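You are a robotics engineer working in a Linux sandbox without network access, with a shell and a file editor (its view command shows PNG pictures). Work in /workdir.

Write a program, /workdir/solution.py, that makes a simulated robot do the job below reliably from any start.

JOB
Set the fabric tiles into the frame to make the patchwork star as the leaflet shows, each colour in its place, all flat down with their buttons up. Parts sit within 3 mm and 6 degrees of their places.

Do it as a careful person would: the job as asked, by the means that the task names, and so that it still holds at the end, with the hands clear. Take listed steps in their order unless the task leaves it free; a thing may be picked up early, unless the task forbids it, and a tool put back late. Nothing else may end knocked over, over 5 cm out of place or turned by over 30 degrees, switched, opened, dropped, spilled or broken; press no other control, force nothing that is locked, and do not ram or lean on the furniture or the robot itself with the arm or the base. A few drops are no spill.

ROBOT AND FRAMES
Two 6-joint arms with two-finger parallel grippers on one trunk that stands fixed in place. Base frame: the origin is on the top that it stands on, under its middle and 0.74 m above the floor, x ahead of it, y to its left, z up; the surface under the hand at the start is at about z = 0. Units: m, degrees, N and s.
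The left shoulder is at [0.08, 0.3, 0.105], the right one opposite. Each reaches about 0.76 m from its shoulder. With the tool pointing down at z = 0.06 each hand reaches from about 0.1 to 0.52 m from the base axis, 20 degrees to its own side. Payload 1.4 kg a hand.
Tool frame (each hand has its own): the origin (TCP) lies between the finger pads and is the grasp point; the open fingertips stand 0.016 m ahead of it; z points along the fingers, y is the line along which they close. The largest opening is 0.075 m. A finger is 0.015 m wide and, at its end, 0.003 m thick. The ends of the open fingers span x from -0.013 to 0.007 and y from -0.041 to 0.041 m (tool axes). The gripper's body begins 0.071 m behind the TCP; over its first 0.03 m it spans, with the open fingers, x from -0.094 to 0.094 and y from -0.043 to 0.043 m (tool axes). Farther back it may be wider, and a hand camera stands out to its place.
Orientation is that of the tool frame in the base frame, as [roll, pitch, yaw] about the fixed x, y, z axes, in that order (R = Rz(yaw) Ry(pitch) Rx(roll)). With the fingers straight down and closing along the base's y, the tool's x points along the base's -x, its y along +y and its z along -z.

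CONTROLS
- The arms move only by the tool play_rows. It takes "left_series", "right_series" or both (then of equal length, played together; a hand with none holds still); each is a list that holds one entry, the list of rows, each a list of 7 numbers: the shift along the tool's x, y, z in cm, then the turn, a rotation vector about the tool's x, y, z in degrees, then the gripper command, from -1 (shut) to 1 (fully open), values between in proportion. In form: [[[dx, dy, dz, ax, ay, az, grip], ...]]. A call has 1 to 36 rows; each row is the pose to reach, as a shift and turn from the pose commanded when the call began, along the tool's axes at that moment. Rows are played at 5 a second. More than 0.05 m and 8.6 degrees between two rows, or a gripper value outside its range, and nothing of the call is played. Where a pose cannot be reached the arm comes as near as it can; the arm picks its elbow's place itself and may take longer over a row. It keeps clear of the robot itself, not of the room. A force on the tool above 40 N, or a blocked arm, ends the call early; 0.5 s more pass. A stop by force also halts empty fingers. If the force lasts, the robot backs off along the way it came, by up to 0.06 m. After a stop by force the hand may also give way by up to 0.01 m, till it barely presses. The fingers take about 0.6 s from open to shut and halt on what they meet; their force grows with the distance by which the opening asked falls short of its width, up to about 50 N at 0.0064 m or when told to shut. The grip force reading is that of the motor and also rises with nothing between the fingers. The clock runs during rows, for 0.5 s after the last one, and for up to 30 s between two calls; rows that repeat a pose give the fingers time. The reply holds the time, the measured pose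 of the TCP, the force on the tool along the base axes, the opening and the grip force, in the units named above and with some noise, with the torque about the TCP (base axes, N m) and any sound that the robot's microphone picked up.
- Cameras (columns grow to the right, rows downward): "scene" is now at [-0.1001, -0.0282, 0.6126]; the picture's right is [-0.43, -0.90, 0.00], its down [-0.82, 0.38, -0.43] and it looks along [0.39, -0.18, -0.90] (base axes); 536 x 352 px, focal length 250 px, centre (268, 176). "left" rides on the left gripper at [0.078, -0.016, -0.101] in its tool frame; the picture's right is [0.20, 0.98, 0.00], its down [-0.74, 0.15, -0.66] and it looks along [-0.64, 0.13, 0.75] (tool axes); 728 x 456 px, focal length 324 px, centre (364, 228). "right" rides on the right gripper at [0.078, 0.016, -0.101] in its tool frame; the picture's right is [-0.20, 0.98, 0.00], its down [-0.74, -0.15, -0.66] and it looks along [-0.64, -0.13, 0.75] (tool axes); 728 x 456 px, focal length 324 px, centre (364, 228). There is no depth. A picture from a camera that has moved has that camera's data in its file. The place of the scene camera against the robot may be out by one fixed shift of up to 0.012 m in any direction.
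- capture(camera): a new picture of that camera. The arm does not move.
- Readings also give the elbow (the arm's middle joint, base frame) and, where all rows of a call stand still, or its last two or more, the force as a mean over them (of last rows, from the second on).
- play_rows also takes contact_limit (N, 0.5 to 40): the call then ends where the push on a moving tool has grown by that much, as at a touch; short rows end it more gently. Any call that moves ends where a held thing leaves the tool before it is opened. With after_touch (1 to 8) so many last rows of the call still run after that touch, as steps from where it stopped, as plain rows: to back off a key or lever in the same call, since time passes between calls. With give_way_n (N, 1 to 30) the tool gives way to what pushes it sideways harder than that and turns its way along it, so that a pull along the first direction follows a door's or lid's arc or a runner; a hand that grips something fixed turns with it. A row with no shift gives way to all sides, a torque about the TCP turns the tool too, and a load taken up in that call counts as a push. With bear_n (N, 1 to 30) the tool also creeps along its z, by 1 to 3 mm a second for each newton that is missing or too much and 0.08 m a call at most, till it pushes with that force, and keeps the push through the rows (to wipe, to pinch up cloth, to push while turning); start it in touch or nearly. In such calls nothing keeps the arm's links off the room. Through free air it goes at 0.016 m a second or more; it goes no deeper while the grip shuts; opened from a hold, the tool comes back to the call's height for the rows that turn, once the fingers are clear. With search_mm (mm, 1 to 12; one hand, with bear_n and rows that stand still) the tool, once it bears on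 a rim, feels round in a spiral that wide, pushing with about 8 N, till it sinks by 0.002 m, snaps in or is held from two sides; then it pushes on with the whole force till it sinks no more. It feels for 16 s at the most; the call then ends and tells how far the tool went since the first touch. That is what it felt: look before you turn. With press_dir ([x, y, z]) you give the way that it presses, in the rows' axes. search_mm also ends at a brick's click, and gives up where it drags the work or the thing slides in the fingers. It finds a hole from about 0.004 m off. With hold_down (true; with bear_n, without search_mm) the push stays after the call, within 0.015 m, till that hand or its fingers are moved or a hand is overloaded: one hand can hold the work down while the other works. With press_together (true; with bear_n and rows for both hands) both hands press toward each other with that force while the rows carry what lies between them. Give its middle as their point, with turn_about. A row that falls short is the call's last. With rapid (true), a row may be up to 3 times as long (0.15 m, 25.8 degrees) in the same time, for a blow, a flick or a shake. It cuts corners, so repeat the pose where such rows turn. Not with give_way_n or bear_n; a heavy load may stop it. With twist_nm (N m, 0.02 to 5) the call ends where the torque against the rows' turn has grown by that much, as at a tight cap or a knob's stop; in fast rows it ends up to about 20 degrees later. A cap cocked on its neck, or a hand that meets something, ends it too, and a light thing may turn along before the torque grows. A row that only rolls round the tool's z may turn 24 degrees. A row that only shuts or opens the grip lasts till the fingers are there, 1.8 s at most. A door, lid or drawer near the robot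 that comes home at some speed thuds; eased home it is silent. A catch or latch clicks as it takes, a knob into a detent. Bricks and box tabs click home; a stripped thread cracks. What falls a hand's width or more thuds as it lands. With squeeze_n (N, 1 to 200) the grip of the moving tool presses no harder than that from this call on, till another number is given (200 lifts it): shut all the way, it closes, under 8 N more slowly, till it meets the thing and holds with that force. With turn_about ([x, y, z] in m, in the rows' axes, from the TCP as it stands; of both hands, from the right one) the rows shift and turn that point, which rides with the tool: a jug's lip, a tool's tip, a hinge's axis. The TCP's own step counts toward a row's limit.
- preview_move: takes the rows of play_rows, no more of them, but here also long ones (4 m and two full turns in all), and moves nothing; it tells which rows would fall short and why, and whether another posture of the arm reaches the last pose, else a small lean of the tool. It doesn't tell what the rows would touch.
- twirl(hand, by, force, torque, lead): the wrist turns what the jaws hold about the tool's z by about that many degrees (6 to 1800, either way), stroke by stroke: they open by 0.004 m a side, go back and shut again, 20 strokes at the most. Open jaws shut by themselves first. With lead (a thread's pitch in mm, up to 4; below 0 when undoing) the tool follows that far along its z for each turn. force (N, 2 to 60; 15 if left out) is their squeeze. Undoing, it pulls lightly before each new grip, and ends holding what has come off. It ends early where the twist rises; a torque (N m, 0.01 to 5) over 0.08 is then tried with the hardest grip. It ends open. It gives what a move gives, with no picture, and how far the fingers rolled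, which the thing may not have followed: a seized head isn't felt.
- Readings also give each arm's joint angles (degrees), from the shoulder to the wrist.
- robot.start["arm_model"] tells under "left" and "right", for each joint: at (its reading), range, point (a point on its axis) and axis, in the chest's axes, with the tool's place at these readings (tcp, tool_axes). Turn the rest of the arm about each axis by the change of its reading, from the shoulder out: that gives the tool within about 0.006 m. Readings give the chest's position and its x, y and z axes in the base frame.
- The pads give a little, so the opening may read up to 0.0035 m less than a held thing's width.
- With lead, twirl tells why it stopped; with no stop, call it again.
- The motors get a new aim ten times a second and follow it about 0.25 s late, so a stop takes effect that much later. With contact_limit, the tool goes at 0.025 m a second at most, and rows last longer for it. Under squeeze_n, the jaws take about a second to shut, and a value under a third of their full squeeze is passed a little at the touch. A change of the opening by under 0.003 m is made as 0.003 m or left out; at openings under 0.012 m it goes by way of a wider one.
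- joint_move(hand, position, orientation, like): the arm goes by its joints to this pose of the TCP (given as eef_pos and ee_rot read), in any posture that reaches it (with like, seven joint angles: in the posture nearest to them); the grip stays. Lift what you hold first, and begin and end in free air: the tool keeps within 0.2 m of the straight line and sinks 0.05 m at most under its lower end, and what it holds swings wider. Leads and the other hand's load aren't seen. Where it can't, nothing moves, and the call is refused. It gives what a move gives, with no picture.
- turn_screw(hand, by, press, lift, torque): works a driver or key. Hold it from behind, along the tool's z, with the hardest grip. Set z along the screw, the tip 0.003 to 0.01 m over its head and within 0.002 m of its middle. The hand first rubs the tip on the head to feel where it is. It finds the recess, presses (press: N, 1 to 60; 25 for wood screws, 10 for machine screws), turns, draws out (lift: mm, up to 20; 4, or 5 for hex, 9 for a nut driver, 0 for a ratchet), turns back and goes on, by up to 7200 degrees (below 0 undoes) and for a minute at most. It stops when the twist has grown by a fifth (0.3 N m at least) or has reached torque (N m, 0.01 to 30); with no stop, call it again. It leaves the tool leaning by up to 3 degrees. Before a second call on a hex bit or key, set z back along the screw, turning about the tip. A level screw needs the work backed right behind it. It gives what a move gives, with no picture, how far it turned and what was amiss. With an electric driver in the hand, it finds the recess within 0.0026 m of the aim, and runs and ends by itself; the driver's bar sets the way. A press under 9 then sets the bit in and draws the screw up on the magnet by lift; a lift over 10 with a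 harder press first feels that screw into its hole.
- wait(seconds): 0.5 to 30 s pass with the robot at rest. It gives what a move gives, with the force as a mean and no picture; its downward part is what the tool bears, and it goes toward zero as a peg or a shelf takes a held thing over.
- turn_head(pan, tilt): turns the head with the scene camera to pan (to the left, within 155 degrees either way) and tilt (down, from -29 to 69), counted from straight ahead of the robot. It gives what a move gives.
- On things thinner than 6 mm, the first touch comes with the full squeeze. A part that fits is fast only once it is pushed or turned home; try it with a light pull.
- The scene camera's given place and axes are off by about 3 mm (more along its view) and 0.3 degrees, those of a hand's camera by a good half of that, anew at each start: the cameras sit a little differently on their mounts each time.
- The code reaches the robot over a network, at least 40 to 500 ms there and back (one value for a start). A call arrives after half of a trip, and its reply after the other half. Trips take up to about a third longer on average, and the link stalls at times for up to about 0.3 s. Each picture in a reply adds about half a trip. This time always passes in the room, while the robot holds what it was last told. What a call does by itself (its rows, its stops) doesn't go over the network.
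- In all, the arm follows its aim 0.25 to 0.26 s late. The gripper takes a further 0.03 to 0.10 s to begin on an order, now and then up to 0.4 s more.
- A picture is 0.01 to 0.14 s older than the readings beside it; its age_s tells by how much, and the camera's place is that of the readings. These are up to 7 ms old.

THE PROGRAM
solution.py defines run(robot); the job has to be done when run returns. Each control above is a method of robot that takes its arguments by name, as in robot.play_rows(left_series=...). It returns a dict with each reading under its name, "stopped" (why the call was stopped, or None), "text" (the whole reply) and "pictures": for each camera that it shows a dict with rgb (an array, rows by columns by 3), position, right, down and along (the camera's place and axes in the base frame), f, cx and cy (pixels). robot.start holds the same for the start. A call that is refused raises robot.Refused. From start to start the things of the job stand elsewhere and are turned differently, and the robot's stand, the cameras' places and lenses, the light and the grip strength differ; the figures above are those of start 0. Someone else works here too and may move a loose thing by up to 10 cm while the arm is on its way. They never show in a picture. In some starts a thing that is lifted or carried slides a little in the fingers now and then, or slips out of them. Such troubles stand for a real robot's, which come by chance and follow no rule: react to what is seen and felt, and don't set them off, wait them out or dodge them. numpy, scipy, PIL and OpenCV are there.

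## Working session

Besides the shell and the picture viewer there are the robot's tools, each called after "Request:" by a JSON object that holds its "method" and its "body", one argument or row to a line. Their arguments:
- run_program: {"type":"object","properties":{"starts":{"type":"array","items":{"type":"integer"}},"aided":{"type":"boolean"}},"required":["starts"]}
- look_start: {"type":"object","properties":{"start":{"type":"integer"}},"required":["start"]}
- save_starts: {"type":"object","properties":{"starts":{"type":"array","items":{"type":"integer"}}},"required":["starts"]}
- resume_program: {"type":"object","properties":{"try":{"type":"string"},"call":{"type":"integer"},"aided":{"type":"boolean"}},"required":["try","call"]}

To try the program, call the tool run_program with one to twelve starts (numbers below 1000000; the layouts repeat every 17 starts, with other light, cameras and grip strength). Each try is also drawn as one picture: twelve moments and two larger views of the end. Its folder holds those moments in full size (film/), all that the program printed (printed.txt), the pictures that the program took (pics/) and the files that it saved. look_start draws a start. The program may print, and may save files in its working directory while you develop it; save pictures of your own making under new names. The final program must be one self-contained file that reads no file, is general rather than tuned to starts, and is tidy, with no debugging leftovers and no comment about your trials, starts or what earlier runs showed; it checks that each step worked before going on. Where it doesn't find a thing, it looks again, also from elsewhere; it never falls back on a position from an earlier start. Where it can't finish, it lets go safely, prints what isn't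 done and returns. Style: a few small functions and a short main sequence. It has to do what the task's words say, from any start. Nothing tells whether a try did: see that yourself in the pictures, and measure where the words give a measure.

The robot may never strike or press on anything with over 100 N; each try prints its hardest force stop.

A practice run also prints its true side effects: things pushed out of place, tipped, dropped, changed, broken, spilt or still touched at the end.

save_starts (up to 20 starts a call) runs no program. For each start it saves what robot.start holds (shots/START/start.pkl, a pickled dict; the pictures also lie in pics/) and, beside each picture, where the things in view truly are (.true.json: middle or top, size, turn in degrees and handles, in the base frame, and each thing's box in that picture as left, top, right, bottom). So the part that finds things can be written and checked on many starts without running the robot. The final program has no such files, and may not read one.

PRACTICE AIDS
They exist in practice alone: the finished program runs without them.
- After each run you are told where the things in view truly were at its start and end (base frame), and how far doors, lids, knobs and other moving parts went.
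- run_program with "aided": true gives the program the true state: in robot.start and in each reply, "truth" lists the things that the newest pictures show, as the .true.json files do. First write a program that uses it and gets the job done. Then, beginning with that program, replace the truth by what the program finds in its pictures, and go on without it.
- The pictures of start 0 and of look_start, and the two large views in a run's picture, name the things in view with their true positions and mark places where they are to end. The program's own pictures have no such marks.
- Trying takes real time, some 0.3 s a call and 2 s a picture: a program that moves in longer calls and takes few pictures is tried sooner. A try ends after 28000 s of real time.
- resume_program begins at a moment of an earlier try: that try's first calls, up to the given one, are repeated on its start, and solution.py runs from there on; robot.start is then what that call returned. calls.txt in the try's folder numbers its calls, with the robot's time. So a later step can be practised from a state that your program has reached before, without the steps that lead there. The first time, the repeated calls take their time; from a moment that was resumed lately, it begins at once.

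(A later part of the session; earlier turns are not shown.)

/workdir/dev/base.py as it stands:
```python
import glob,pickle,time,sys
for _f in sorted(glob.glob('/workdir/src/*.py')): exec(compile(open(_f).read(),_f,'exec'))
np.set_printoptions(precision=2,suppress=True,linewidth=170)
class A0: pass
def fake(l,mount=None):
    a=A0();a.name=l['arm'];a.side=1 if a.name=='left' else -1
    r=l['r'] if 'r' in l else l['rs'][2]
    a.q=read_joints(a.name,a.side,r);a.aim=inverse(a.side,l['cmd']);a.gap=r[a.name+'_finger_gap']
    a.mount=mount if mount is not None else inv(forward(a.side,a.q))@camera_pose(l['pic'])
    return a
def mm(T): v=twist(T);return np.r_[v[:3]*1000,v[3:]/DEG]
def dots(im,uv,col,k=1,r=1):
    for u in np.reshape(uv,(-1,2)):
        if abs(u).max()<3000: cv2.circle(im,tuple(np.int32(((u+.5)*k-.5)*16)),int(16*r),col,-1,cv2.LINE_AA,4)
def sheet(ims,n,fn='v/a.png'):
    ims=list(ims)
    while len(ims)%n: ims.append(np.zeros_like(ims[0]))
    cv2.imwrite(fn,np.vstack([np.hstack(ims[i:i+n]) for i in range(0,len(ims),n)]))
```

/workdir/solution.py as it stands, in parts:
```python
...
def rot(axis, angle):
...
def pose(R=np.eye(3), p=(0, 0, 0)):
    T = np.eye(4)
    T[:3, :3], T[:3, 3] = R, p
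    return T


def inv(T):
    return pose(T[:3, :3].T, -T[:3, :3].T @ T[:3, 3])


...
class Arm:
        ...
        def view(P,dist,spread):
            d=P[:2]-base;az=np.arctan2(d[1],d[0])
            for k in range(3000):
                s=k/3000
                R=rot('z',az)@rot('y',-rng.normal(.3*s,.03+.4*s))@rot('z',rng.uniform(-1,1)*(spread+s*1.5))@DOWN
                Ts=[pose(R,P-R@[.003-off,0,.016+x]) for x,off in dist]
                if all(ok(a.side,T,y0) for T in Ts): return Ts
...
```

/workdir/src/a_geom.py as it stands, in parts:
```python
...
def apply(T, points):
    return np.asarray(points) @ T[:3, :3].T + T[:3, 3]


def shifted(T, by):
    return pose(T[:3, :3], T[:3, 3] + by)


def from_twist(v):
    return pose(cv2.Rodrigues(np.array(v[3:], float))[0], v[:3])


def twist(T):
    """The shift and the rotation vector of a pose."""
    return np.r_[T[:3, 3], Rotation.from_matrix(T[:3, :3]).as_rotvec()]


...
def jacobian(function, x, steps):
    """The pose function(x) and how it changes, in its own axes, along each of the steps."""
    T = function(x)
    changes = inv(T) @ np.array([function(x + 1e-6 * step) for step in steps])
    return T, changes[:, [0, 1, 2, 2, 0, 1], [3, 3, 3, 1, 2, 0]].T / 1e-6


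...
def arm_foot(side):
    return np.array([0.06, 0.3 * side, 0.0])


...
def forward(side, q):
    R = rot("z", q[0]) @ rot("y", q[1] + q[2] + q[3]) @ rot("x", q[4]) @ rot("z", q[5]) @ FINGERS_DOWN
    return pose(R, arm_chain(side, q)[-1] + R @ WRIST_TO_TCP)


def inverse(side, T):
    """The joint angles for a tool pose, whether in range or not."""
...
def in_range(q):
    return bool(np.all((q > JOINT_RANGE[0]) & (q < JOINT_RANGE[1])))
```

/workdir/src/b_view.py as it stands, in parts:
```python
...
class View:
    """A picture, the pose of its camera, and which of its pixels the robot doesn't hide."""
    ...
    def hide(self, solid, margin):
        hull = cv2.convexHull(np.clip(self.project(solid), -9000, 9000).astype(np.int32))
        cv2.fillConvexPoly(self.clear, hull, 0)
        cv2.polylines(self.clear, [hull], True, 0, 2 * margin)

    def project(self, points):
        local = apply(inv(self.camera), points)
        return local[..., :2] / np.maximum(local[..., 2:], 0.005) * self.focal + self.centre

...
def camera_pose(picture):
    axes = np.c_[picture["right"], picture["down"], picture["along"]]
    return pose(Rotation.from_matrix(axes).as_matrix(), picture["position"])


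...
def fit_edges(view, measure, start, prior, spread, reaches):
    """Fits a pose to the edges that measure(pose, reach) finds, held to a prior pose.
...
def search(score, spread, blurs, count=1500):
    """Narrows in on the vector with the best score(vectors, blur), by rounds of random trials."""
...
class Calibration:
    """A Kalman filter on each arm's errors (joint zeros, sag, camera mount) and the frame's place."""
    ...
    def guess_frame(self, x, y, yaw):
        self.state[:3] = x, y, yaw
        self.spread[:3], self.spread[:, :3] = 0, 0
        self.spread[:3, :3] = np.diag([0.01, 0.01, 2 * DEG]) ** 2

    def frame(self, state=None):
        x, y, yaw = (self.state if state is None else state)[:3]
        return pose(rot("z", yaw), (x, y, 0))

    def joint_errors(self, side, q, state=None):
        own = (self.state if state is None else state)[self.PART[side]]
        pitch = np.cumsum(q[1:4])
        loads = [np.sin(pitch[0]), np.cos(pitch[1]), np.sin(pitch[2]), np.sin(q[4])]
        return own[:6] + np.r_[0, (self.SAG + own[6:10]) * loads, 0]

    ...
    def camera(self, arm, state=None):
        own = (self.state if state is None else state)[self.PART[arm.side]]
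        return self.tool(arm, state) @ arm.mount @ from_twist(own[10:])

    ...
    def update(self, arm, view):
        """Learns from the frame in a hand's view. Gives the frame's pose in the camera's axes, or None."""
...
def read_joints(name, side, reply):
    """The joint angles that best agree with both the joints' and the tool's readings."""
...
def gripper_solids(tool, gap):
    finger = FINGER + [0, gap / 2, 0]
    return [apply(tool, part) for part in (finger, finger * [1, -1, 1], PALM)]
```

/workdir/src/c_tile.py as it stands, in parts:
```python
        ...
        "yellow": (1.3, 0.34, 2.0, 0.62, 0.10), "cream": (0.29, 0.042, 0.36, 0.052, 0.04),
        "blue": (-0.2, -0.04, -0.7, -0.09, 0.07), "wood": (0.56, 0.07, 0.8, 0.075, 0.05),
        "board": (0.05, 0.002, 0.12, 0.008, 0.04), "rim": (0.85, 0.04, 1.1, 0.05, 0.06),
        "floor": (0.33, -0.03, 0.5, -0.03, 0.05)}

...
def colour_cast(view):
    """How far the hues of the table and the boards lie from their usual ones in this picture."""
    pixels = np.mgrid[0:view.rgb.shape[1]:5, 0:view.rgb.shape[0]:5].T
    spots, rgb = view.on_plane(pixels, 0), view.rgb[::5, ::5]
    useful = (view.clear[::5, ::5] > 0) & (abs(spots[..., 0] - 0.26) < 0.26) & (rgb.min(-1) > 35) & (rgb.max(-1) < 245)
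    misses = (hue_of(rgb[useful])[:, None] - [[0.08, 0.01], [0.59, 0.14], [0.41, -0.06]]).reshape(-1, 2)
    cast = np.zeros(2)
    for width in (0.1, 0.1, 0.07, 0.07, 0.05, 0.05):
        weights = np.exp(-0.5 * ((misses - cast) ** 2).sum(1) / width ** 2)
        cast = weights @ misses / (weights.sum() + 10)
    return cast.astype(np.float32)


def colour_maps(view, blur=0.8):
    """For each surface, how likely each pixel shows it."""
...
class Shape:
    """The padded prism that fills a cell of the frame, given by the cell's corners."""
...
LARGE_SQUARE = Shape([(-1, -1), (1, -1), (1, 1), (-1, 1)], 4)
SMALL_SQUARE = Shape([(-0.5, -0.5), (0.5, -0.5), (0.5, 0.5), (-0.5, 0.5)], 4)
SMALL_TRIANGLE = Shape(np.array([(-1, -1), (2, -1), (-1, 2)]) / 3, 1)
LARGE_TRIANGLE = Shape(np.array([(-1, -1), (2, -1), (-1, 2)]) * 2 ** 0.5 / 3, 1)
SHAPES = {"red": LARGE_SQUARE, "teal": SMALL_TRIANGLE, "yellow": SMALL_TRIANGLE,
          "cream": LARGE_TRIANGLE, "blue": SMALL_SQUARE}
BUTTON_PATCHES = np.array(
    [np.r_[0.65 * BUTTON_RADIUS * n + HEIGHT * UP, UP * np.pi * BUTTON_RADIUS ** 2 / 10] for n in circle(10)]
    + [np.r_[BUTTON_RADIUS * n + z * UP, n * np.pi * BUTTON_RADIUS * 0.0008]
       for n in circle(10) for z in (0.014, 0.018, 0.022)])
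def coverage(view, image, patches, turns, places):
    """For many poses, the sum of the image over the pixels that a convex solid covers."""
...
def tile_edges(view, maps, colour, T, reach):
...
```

View /workdir/v/a.png

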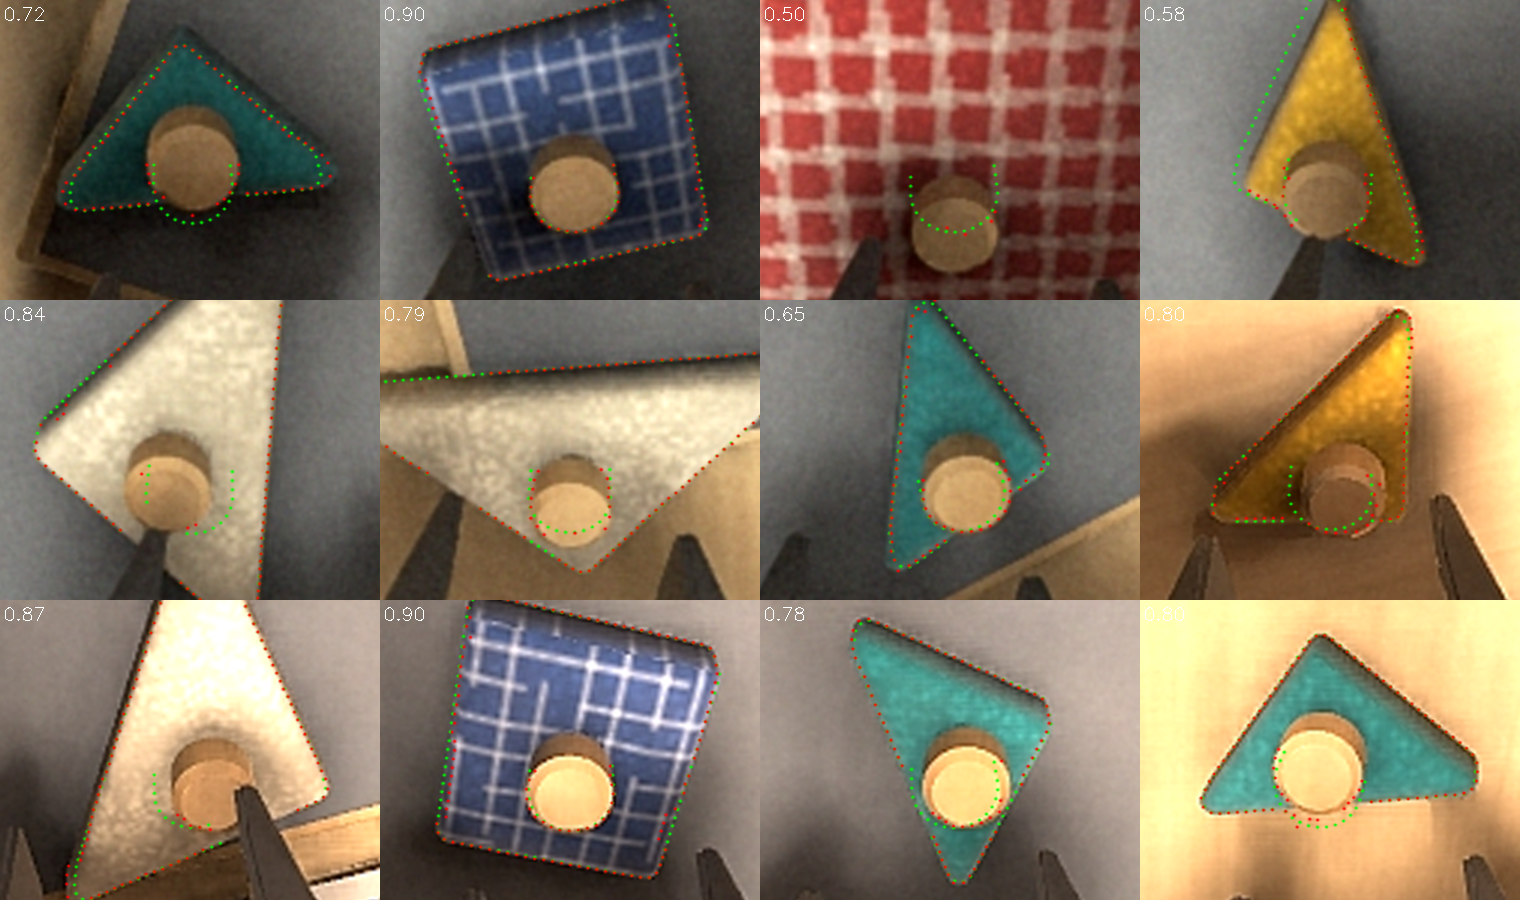

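```bash
cd /workdir
cat > /tmp/j.py <<'E'
exec(open('dev/base.py').read())
for s in (4,22):
  log=pickle.load(open(f'runs/004_start{s}/log.pkl','rb'))
  for h in ('left','right'):
    A=[fake(l) for l in log if l['arm']==h];E=[]
    for p,a in zip(A,A[1:]):
        d=a.aim-p.aim;band=np.array([.35,.6+1.15*np.sin(a.q[1]),.75,.48,.52,.52])
        e=(a.q-a.aim)/DEG+band*np.sign(d);e[abs(d)<3*DEG]=np.nan;E.append(e)
    E=np.array(E);print(s,h)
    for i in range(0,39,10): print('  ',np.nanmean(E[i:i+10],0),np.nanstd(E[i:i+10],0))
E
python3 /tmp/j.py
```

```text
4 left
   [ 0.08  0.08  0.05  0.1   0.02 -0.08] [0.09 0.2  0.31 0.15 0.03 0.1 ]
   [0.04 0.16 0.07 0.16 0.06 0.03] [0.15 0.26 0.45 0.33 0.15 0.13]
   [0.12 0.32 0.09 0.02 0.03 0.02] [0.18 0.29 0.4  0.25 0.06 0.11]
   [ 0.04  0.1   0.13 -0.01  0.03 -0.02] [0.16 0.37 0.26 0.19 0.08 0.11]
4 right
   [-0.03  0.22  0.07  0.09  0.03  0.09] [0.09 0.2  0.21 0.11 0.17 0.17]
   [ 0.01  0.14  0.13  0.13 -0.06  0.04] [0.13 0.27 0.38 0.2  0.13 0.18]
   [-0.01  0.08  0.11 -0.03  0.02  0.01] [0.07 0.24 0.33 0.22 0.11 0.1 ]
   [-0.02  0.14  0.32 -0.15 -0.05 -0.06] [0.14 0.17 0.36 0.26 0.15 0.12]
22 left
   [-0.01  0.1   0.15 -0.03  0.04  0.04] [0.07 0.22 0.32 0.26 0.12 0.16]
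   [ 0.04  0.24 -0.02  0.01 -0.03 -0.01] [0.01 0.27 0.3  0.22 0.16 0.15]
   [ 0.03 -0.05  0.36 -0.1   0.03 -0.  ] [0.08 0.32 0.63 0.3  0.06 0.15]
   [ 0.04  0.14  0.05 -0.02 -0.04  0.  ] [0.13 0.25 0.2  0.24 0.05 0.17]
22 right
   [ 0.02  0.22 -0.09 -0.01  0.05 -0.05] [0.11 0.35 0.49 0.37 0.08 0.16]
   [-0.01  0.18  0.1  -0.    0.05 -0.  ] [0.05 0.23 0.4  0.18 0.09 0.17]
   [-0.09  0.13  0.19  0.03 -0.04  0.17] [0.05 0.19 0.42 0.33 0.1  0.19]
   [-0.02  0.04  0.1  -0.07  0.06 -0.01] [0.02 0.4  0.36 0.21 0.11 0.13]
```

```bash
cd /workdir && python3 - <<'E'
s=open('src/c_tile.py').read()
s=s.replace("SMALL_TRIANGLE = Shape(np.array([(-1, -1), (2, -1), (-1, 2)]) / 3, 1)","INRADIUS = 1 - 0.5 ** 0.5\nTRIANGLE = np.array([(0, 0), (1, 0), (0, 1)]) - INRADIUS\nSMALL_TRIANGLE = Shape(TRIANGLE, 1)")
s=s.replace("Shape(np.array([(-1, -1), (2, -1), (-1, 2)]) * 2 ** 0.5 / 3, 1)","Shape(TRIANGLE * 2 ** 0.5, 1)")
s=s.replace('"wood": (0.56, 0.07, 0.8, 0.075, 0.05)','"wood": (0.53, 0.07, 0.88, 0.075, 0.05)').replace(', "rim": (0.85, 0.04, 1.1, 0.05, 0.06),\n        "floor": (0.33, -0.03, 0.5, -0.03, 0.05)',', "floor": (0.38, -0.015, 0.5, -0.015, 0.04)').replace("[0.41, -0.06]","[0.43, -0.02]")
s+='''

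def star_pattern():
    """Each colour's places in the frame, in the order of the leaflet's steps."""
    near, far = 1 - INRADIUS, 1 + INRADIUS
    first = {"red": (0, 0, 0), "teal": (far, near, -90), "yellow": (far, -near, 0),
             "cream": (1 + 2 * INRADIUS, 0, -45), "blue": (1.5, 1.5, 0)}
    return {colour: [quarter @ pose(rot("z", turn * DEG), (x * CELL, y * CELL, FRAME_FLOOR))
                     for quarter in LARGE_SQUARE.turns[:4 if x else 1]]
            for colour, (x, y, turn) in first.items()}


PLACES = star_pattern()


'''
open('src/c_tile.py','w').write(s)
E
cat > src/d_arm.py <<'E'
# ---------------------------------------------------------------- moving an arm

FULL_OPENING = 0.075
PINCH = np.array([0.001, 0.0, 0.012])


class Trouble(Exception):
    """A step didn't work."""


def friction(q):
    """How far each joint trails its aim."""
    return np.array([0.38, 0.6 + 1.05 * np.sin(max(q[1], -0.2)), 0.7, 0.48, 0.5, 0.5]) * DEG


class Arm:
    """One arm: q holds its joints' readings, aim the joint angles that were last commanded."""

    def __init__(self, robot, name, calibration):
        self.robot, self.name, self.calibration = robot, name, calibration
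        self.side = 1 if name == "left" else -1
        self.opening = FULL_OPENING
        self.read(robot.start)
        self.mount = inv(forward(self.side, self.q)) @ camera_pose(robot.start["pictures"][name])
        self.aim = self.q
        self.read(robot.joint_move(hand=name, position=robot.start[name + "_eef_pos"],
                                   orientation=robot.start[name + "_ee_rot"]))

    def read(self, reply):
        self.q = read_joints(self.name, self.side, reply)
        self.gap = reply[self.name + "_finger_gap"]

    @property
    def tool(self):
        return self.calibration.tool(self)

    def joints_for(self, T):
        """What the joints read when the tool truly has this pose."""
        q = inverse(self.side, T)
        return q - self.calibration.joint_errors(self.side, q - self.calibration.joint_errors(self.side, q))

    def play(self, aims, **options):
        """Runs through a list of aims, in as many rows and calls as that takes."""
        steps = []
        for before, aim in zip([self.aim] + aims, aims):
            change = twist(inv(forward(self.side, before)) @ forward(self.side, aim))
            count = int(max(np.linalg.norm(change[:3]) / 0.046, np.linalg.norm(change[3:]) / (8 * DEG))) + 1
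            steps += list(np.linspace(before, aim, count + 1)[1:])
        for first in range(0, len(steps), 36):
            part, origin = steps[first:first + 36], inv(forward(self.side, self.aim))
            rows = [np.r_[twist(origin @ forward(self.side, aim)) * np.repeat([100, 1 / DEG], 3),
                          2 * self.opening / FULL_OPENING - 1].tolist() for aim in part]
            reply = self.robot.play_rows(**{self.name + "_series": [rows]}, **options)
            self.read(reply)
            self.aim = part[-1]
            if reply["stopped"]:
                self.aim = self.q
                raise Trouble(reply["stopped"])

    def follow(self, path, rest=2, **options):
        """Moves through tool poses, with each joint's aim ahead of it by its friction."""
        aims, aim, at = [], self.aim, self.joints_for(self.tool)
        for q in map(self.joints_for, path):
            moving = abs(q - at) > 0.12 * DEG
            aim = np.where(moving, q + np.sign(q - at) * (friction(q) + Calibration.BACKLASH), aim)
            at = np.where(moving, q, at)
            aims.append(aim)
        self.play(aims + [aim] * rest, **options)

    def slide(self, T, step=0.01, **options):
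        """Moves straight to a nearby pose."""
        start = self.tool
        change = twist(inv(start) @ T)
        count = int((np.linalg.norm(change[:3]) + 0.1 * np.linalg.norm(change[3:])) / step) + 1
        self.follow([start @ from_twist(change * (k + 1) / count) for k in range(count)], **options)

    def settle(self, T, within, tries=8):
        """Nudges the wrist's joints until the fingertips stand over their place in the pose."""
        goal = T @ pose(p=PINCH)
        for _ in range(tries):
            now, J = jacobian(lambda q: forward(self.side, q) @ pose(p=PINCH), inverse(self.side, self.tool), np.eye(6))
            miss = np.r_[goal[:3, 3] - now[:3, 3], twist(goal @ inv(now))[3:]]
            debug("settle", np.r_[miss[:3] * 1000, miss[3:] / DEG], (self.aim - self.q) / DEG)
            if np.linalg.norm(miss[3:5]) > 1.5 * DEG or abs(miss[2]) > 0.003:
                self.slide(T)
            elif np.linalg.norm(miss[:2]) > within or abs(miss[5]) > within / 0.06:
                effect = np.vstack([now[:2, :3] @ J[:3, 3:], now[2, :3] @ J[3:, 3:]])
                self.nudge(np.r_[0, 0, 0, np.linalg.solve(effect, miss[[0, 1, 5]])],
                           0.6 * within / np.array([1, 1, 1, 0.25, 0.18, 0.06]))
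            else:
                return

    def nudge(self, change, least):
        way = np.sign(change)
        lead = np.maximum(way * (self.aim - self.q), 0.85 * friction(self.q) + 2 * Calibration.BACKLASH)
        lead = np.where(way * (self.aim - self.q) > 0.2 * DEG, way * (self.aim - self.q), lead)
        self.play([np.where(abs(change) > least, self.q + change + way * lead, self.aim)] * 2)

    def grip(self, opening, **options):
        self.opening = opening
        self.play([self.aim] * 2, **options)

    def look(self):
        picture = self.robot.capture(camera=self.name)["pictures"][self.name]
        return View(picture, self.calibration.camera(self), gripper_solids(self.tool, self.gap))


E
cat > dev/spy.py <<'E'
import pickle as _pickle
np.set_printoptions(precision=2,suppress=True,linewidth=200)
_LOG=open('debug.txt','w');_KEEP=[];_ST=dict(n=0,clock=0,truth=None)
def debug(*a): print('[%d %.0f]'%(_ST['n'],_ST['clock']),*a,file=_LOG,flush=True)
def mm(T): v=twist(T);return np.r_[v[:3]*1000,v[3:]/DEG]
def keep(tag,view,**kw):
    _KEEP.append(dict(tag=tag,n=_ST['n'],pic=dict(rgb=view.rgb.astype(np.uint8),f=view.focal,cx=view.centre[0]+.5,cy=view.centre[1]+.5),cam=view.camera.copy(),clear=np.packbits(view.clear>0),truth=_ST['truth'],**kw))
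class Spy:
    def __init__(s,r): s.r=r;s.start=r.start;s.Refused=r.Refused;_ST['truth']=r.start.get('truth')
    def __getattr__(s,k):
        def f(**kw):
            try: o=getattr(s.r,k)(**kw)
            except s.Refused as e: debug('REFUSED',k,e);raise
            _ST['n']+=1;_ST['clock']=o.get('clock',_ST['clock']);_ST['last']=o
            if 'truth' in o: _ST['truth']=o['truth']
            x=[l for l in o['text'].split('\n') if not l.startswith(('clock','left_','right_','chest','head pan','taken')) and 'joints allow' not in l]
            if x or o.get('stopped'): debug('TEXT',k,x)
            return o
        return f
_run=run
def run(robot):
    try: _run(Spy(robot))
    finally: _pickle.dump(_KEEP,open('keep.pkl','wb'))
E
cat > dev/e4.py <<'E'
def grasp_pose(turn,lean):
    return pose(rot('z',turn)@rot('y',lean)@FINGERS_DOWN,(0,0,.0185))@pose(p=-PINCH)
def truepose(t):
    h=t['size'][0]/2;n=t['name'];off=0
    if 'triangle' in n: off=-h+((.046 if 'small' in n else .06505)*INRADIUS-.002)
    return pose(rot('z',t['yaw']*DEG),t['centre'])@pose(p=(off,off,-.012))
def travel(a,T):
    T0=a.tool;q0,q1=inverse(a.side,T0),inverse(a.side,T);n=int(abs(q1-q0).max()/(5*DEG))+2;P=[]
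    for s in np.linspace(0,1,n+1)[1:]:
        X=forward(a.side,q0+(q1-q0)*s);X[2,3]=max(X[2,3],min(T0[2,3],T[2,3]));P.append(X)
    a.follow(P)
def fit(v,col,T0,sp,coarse=.006):
    maps=colour_maps(v);sh=SHAPES[col];body=(2*maps[col]-1)*v.clear;but=(2*maps['wood']-1-body)*v.clear
    def score(x,b):
        R=Rotation.from_euler('z',x[:,2:]).as_matrix()@T0[:3,:3];P=T0[:3,3]+x*[1,1,0]
        return coverage(v,body,sh.patches,R,P)+.5*coverage(v,but,BUTTON_PATCHES,R,P)
    x=search(score,np.diag([coarse,coarse,.05])**2,[1]*4,300) if coarse else np.zeros(3)
    T1=pose(rot('z',x[2])@T0[:3,:3],T0[:3,3]+x*[1,1,0])
    T,info,share=fit_edges(v,lambda T,r:tile_edges(v,maps,col,T,r),T1,T1,np.diag(sp)**2,(8,6,4,4,3,2))
    debug('fit',col,mm(inv(T0)@T),round(share,2));return T
def run(robot):
    cal=Calibration();tr=robot.start['truth'];fr=[t for t in tr if 'frame' in t['name']][0]
    cal.guess_frame(*fr['centre'][:2],fr['yaw']*DEG)
    arms=[Arm(robot,n,cal) for n in ('left','right')]
    for a in arms:
        a.park=forward(a.side,np.array([10*a.side,-5,25,-20,0,0])*DEG);travel(a,a.park)
    free={c:list(p) for c,p in PLACES.items()}
    for a in arms:
        c=cal.frame()[:3,3];d=c-arm_foot(a.side);az=np.arctan2(d[1],d[0])
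        for roll,back in ((0,.1),(-80,.1),(0,.0),(80,.1)):
            R=rot('z',az+roll*DEG)@FINGERS_DOWN;T=pose(R,c+R[:,0]*back+[0,0,.08])
            if in_range(a.joints_for(T)):
                travel(a,T);v=a.look();e=inv(v.camera)@cal.frame();s=cal.update(a,v);debug('cal',None if s is None else mm(inv(e)@s))
        for t in tr:
            if 'tile' not in t['name'] or t['tilt'] or t['centre'][1]*a.side<0 or not .2<t['centre'][0]<.49: continue
            T0=truepose(t)
            def plan(T0,col):
                best=None
                for k,S in enumerate(free[col]):
                    for U in SHAPES[col].turns:
                        for turn in np.arange(0,360,15):
                            G=grasp_pose(turn*DEG,0);Q=[a.joints_for(shifted(X@G,h*UP)) for X in (T0,cal.frame()@S@U) for h in (0,.04)]
                            if all(map(in_range,Q)):
                                cost=Q[0][5]**2+Q[2][5]**2+Q[2][1]
                                if best is None or cost<best[0]: best=cost,k,S@U,G
                return best
            col={'large sq':'red','small sq':'blue','large tr':'cream'}.get(t['name'][:8],'teal')
            p=plan(T0,col)
            if p is None: debug('no plan',t);continue
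            a.opening=.075;travel(a,shifted(T0@p[3],.04*UP));v=a.look()
            if col=='teal':
                m=colour_maps(v);u=v.project(T0[:3,3]).astype(int);sl=np.s_[max(0,u[1]-45):u[1]+45,u[0]-45:u[0]+45];col=max(('teal','yellow'),key=lambda c:m[c][sl].sum())
                p=plan(T0,col)
                if p is None: continue
                if col=='yellow': travel(a,shifted(T0@p[3],.04*UP));v=a.look()
            debug('=====',a.name,col,t['centre'])
            _,k,S,G=p;free[col].pop(k)
            T=fit(v,col,T0,[.01,.01,.002,.01,.01,.2]);keep('look',v,col=col,T=T,tool=a.tool)
            a.opening=.03;a.slide(shifted(T@G,.014*UP));a.settle(shifted(T@G,.014*UP),.001);a.slide(T@G,.005)
            debug('at grasp',mm(inv(T)@a.tool@inv(G)),_ST['last'][a.name+'_wrist_force'])
            a.grip(0,squeeze_n=20);debug('gap',a.gap,_ST['last'][a.name+'_grip_force'],_ST['last'][a.name+'_wrist_force'])
            v=a.look();T=fit(v,col,T,[.003,.003,.0005,.02,.02,.1],0);H=inv(a.tool)@T;keep('shut',v,col=col,T=T,tool=a.tool)
            a.slide(shifted(a.tool,.04*UP));v=a.look();T=fit(v,col,a.tool@H,[.003,.003,.0005,.03,.03,.1],0);H=inv(a.tool)@T;keep('lift',v,col=col,T=T,tool=a.tool)
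            debug('in hand',mm(G@H),a.gap)
            goal=lambda h:shifted(cal.frame()@S,h*UP)@inv(H)
            travel(a,goal(.042));a.slide(goal(.026))
            v=a.look();T=fit(v,col,a.tool@H,[.003,.003,.0005,.03,.03,.1],0);keep('over',v,col=col,T=T,tool=a.tool,F=cal.frame(),S=S)
            C=inv(v.camera)@a.tool@H
            v.hide(apply(T,SHAPES[col].body),4);e=inv(v.camera)@cal.frame();s=cal.update(a,v);debug('cal',None if s is None else mm(inv(e)@s))
            H=inv(a.tool)@cal.camera(a)@C
            a.slide(goal(.016),.005);a.settle(goal(.016),.0005)
            v=a.look();keep('entry',v,col=col,T=a.tool@H,tool=a.tool,F=cal.frame(),S=S)
            for h in (.009,.003):
                a.slide(shifted(a.tool,(goal(h)[2,3]-a.tool[2,3])*UP),.003);debug('down',mm(inv(cal.frame()@S)@a.tool@H),_ST['last'][a.name+'_wrist_force'])
            v=a.look();keep('in',v,col=col,T=a.tool@H,tool=a.tool,F=cal.frame(),S=S)
            a.grip(.026);a.slide(shifted(a.tool,.038*UP));a.grip(.075)
            v=a.look();keep('after',v,col=col,tool=a.tool,F=cal.frame(),S=S)
            fit(v,col,cal.frame()@S,[.003,.003,.003,.05,.05,.1],0)
            F=[x for x in _ST['truth'] if 'frame' in x['name']][0];Ft=pose(rot('z',F['yaw']*DEG),[*F['centre'][:2],0])
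            x=min([x for x in _ST['truth'] if x['name']==t['name']],key=lambda x:np.linalg.norm(x['centre']-(Ft@S)[:3,3]))
            debug('TRUE',mm(inv(Ft@S)@truepose(x)),x['tilt'],F['centre'],F['yaw'])
        travel(a,a.park)
E
cat src/*.py dev/e4.py dev/spy.py > solution.py
```

```text
(no output)
```

Request:
{"method": "run_program", "body": {
  "starts": [4],
  "aided": true
}}

```text
start 4: the program ran to its end; ended at 482 s after 313 calls; force stops 0; side effects: none; picture: runs/009_start4/film.png
truly, at the start (base frame, m): patchwork frame middle [0.319, 0.005, 0.009], turned -85.0 degrees; large square tile middle [0.415, 0.198, 0.02], turned 162.0 degrees; large triangle tile middle [0.499, 0.414, 0.02], turned -139.0 degrees; small triangle tile middle [0.317, 0.394, 0.02], turned -83.0 degrees; small triangle tile middle [0.266, 0.317, 0.02], turned 54.0 degrees; small square tile middle [0.325, 0.185, 0.02], turned -88.0 degrees; large triangle tile middle [0.409, 0.363, 0.02], turned 91.0 degrees; small triangle tile middle [0.224, 0.168, 0.02], turned -107.0 degrees; small square tile middle [0.191, 0.252, 0.017], turned 71.0 degrees; large triangle tile middle [0.481, -0.207, 0.02], turned -170.0 degrees; small triangle tile middle [0.156, -0.312, 0.012], turned -121.0 degrees; small square tile middle [0.383, -0.246, 0.02], turned -117.0 degrees; large triangle tile middle [0.358, -0.397, 0.02], turned 20.0 degrees; small triangle tile middle [0.296, -0.321, 0.02], turned -164.0 degrees; small triangle tile middle [0.143, -0.206, 0.012], turned 162.0 degrees; small square tile middle [0.282, -0.434, 0.02], turned 177.0 degrees
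truly, at the end (base frame, m): patchwork frame middle [0.319, 0.005, 0.009], turned -85.0 degrees; large square tile middle [0.319, -0.004, 0.025], turned 94.0 degrees; large triangle tile middle [0.499, 0.414, 0.02], turned -139.0 degrees; small triangle tile middle [0.383, 0.037, 0.025], turned -79.0 degrees; small triangle tile middle [0.334, 0.07, 0.028], turned 94.0 degrees; small square tile middle [0.24, 0.071, 0.03], turned -85.0 degrees; large triangle tile middle [0.311, 0.093, 0.022], turned 49.0 degrees; small triangle tile middle [0.288, 0.069, 0.022], turned 5.0 degrees; small triangle tile middle [0.197, 0.368, 0.019], turned -83.0 degrees; small square tile middle [0.191, 0.252, 0.017], turned 71.0 degrees; large triangle tile middle [0.231, -0.001, 0.022], turned 140.0 degrees; small triangle tile middle [0.156, -0.312, 0.012], turned -121.0 degrees; small triangle tile middle [0.153, -0.397, 0.012], turned 152.0 degrees; small square tile middle [0.255, -0.07, 0.026], turned -87.0 degrees; large triangle tile middle [0.407, 0.011, 0.022], turned -40.0 degrees; small triangle tile middle [0.345, -0.065, 0.029], turned 179.0 degrees
```

```bash
cd /workdir && ls && ls runs && wc -l src/*.py dev/*.py
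```

```text
dev
pics
runs
shots
solution.py
src
start0
v
002_start1
003_start4
004_start10
004_start22
004_start4
004_start9
005_start4
006_start4
007_start4
008_start14
008_start21
008_start29
008_start3
008_start7
008_start8
009_start4
  109 src/a_geom.py
  236 src/b_view.py
  193 src/c_tile.py
  107 src/d_arm.py
   18 dev/base.py
   32 dev/e1.py
   17 dev/e2.py
   52 dev/e3.py
   82 dev/e4.py
   98 dev/ffit.py
   21 dev/kfit.py
   39 dev/kfit2.py
   99 dev/kin.py
   23 dev/spy.py
 1126 total
```

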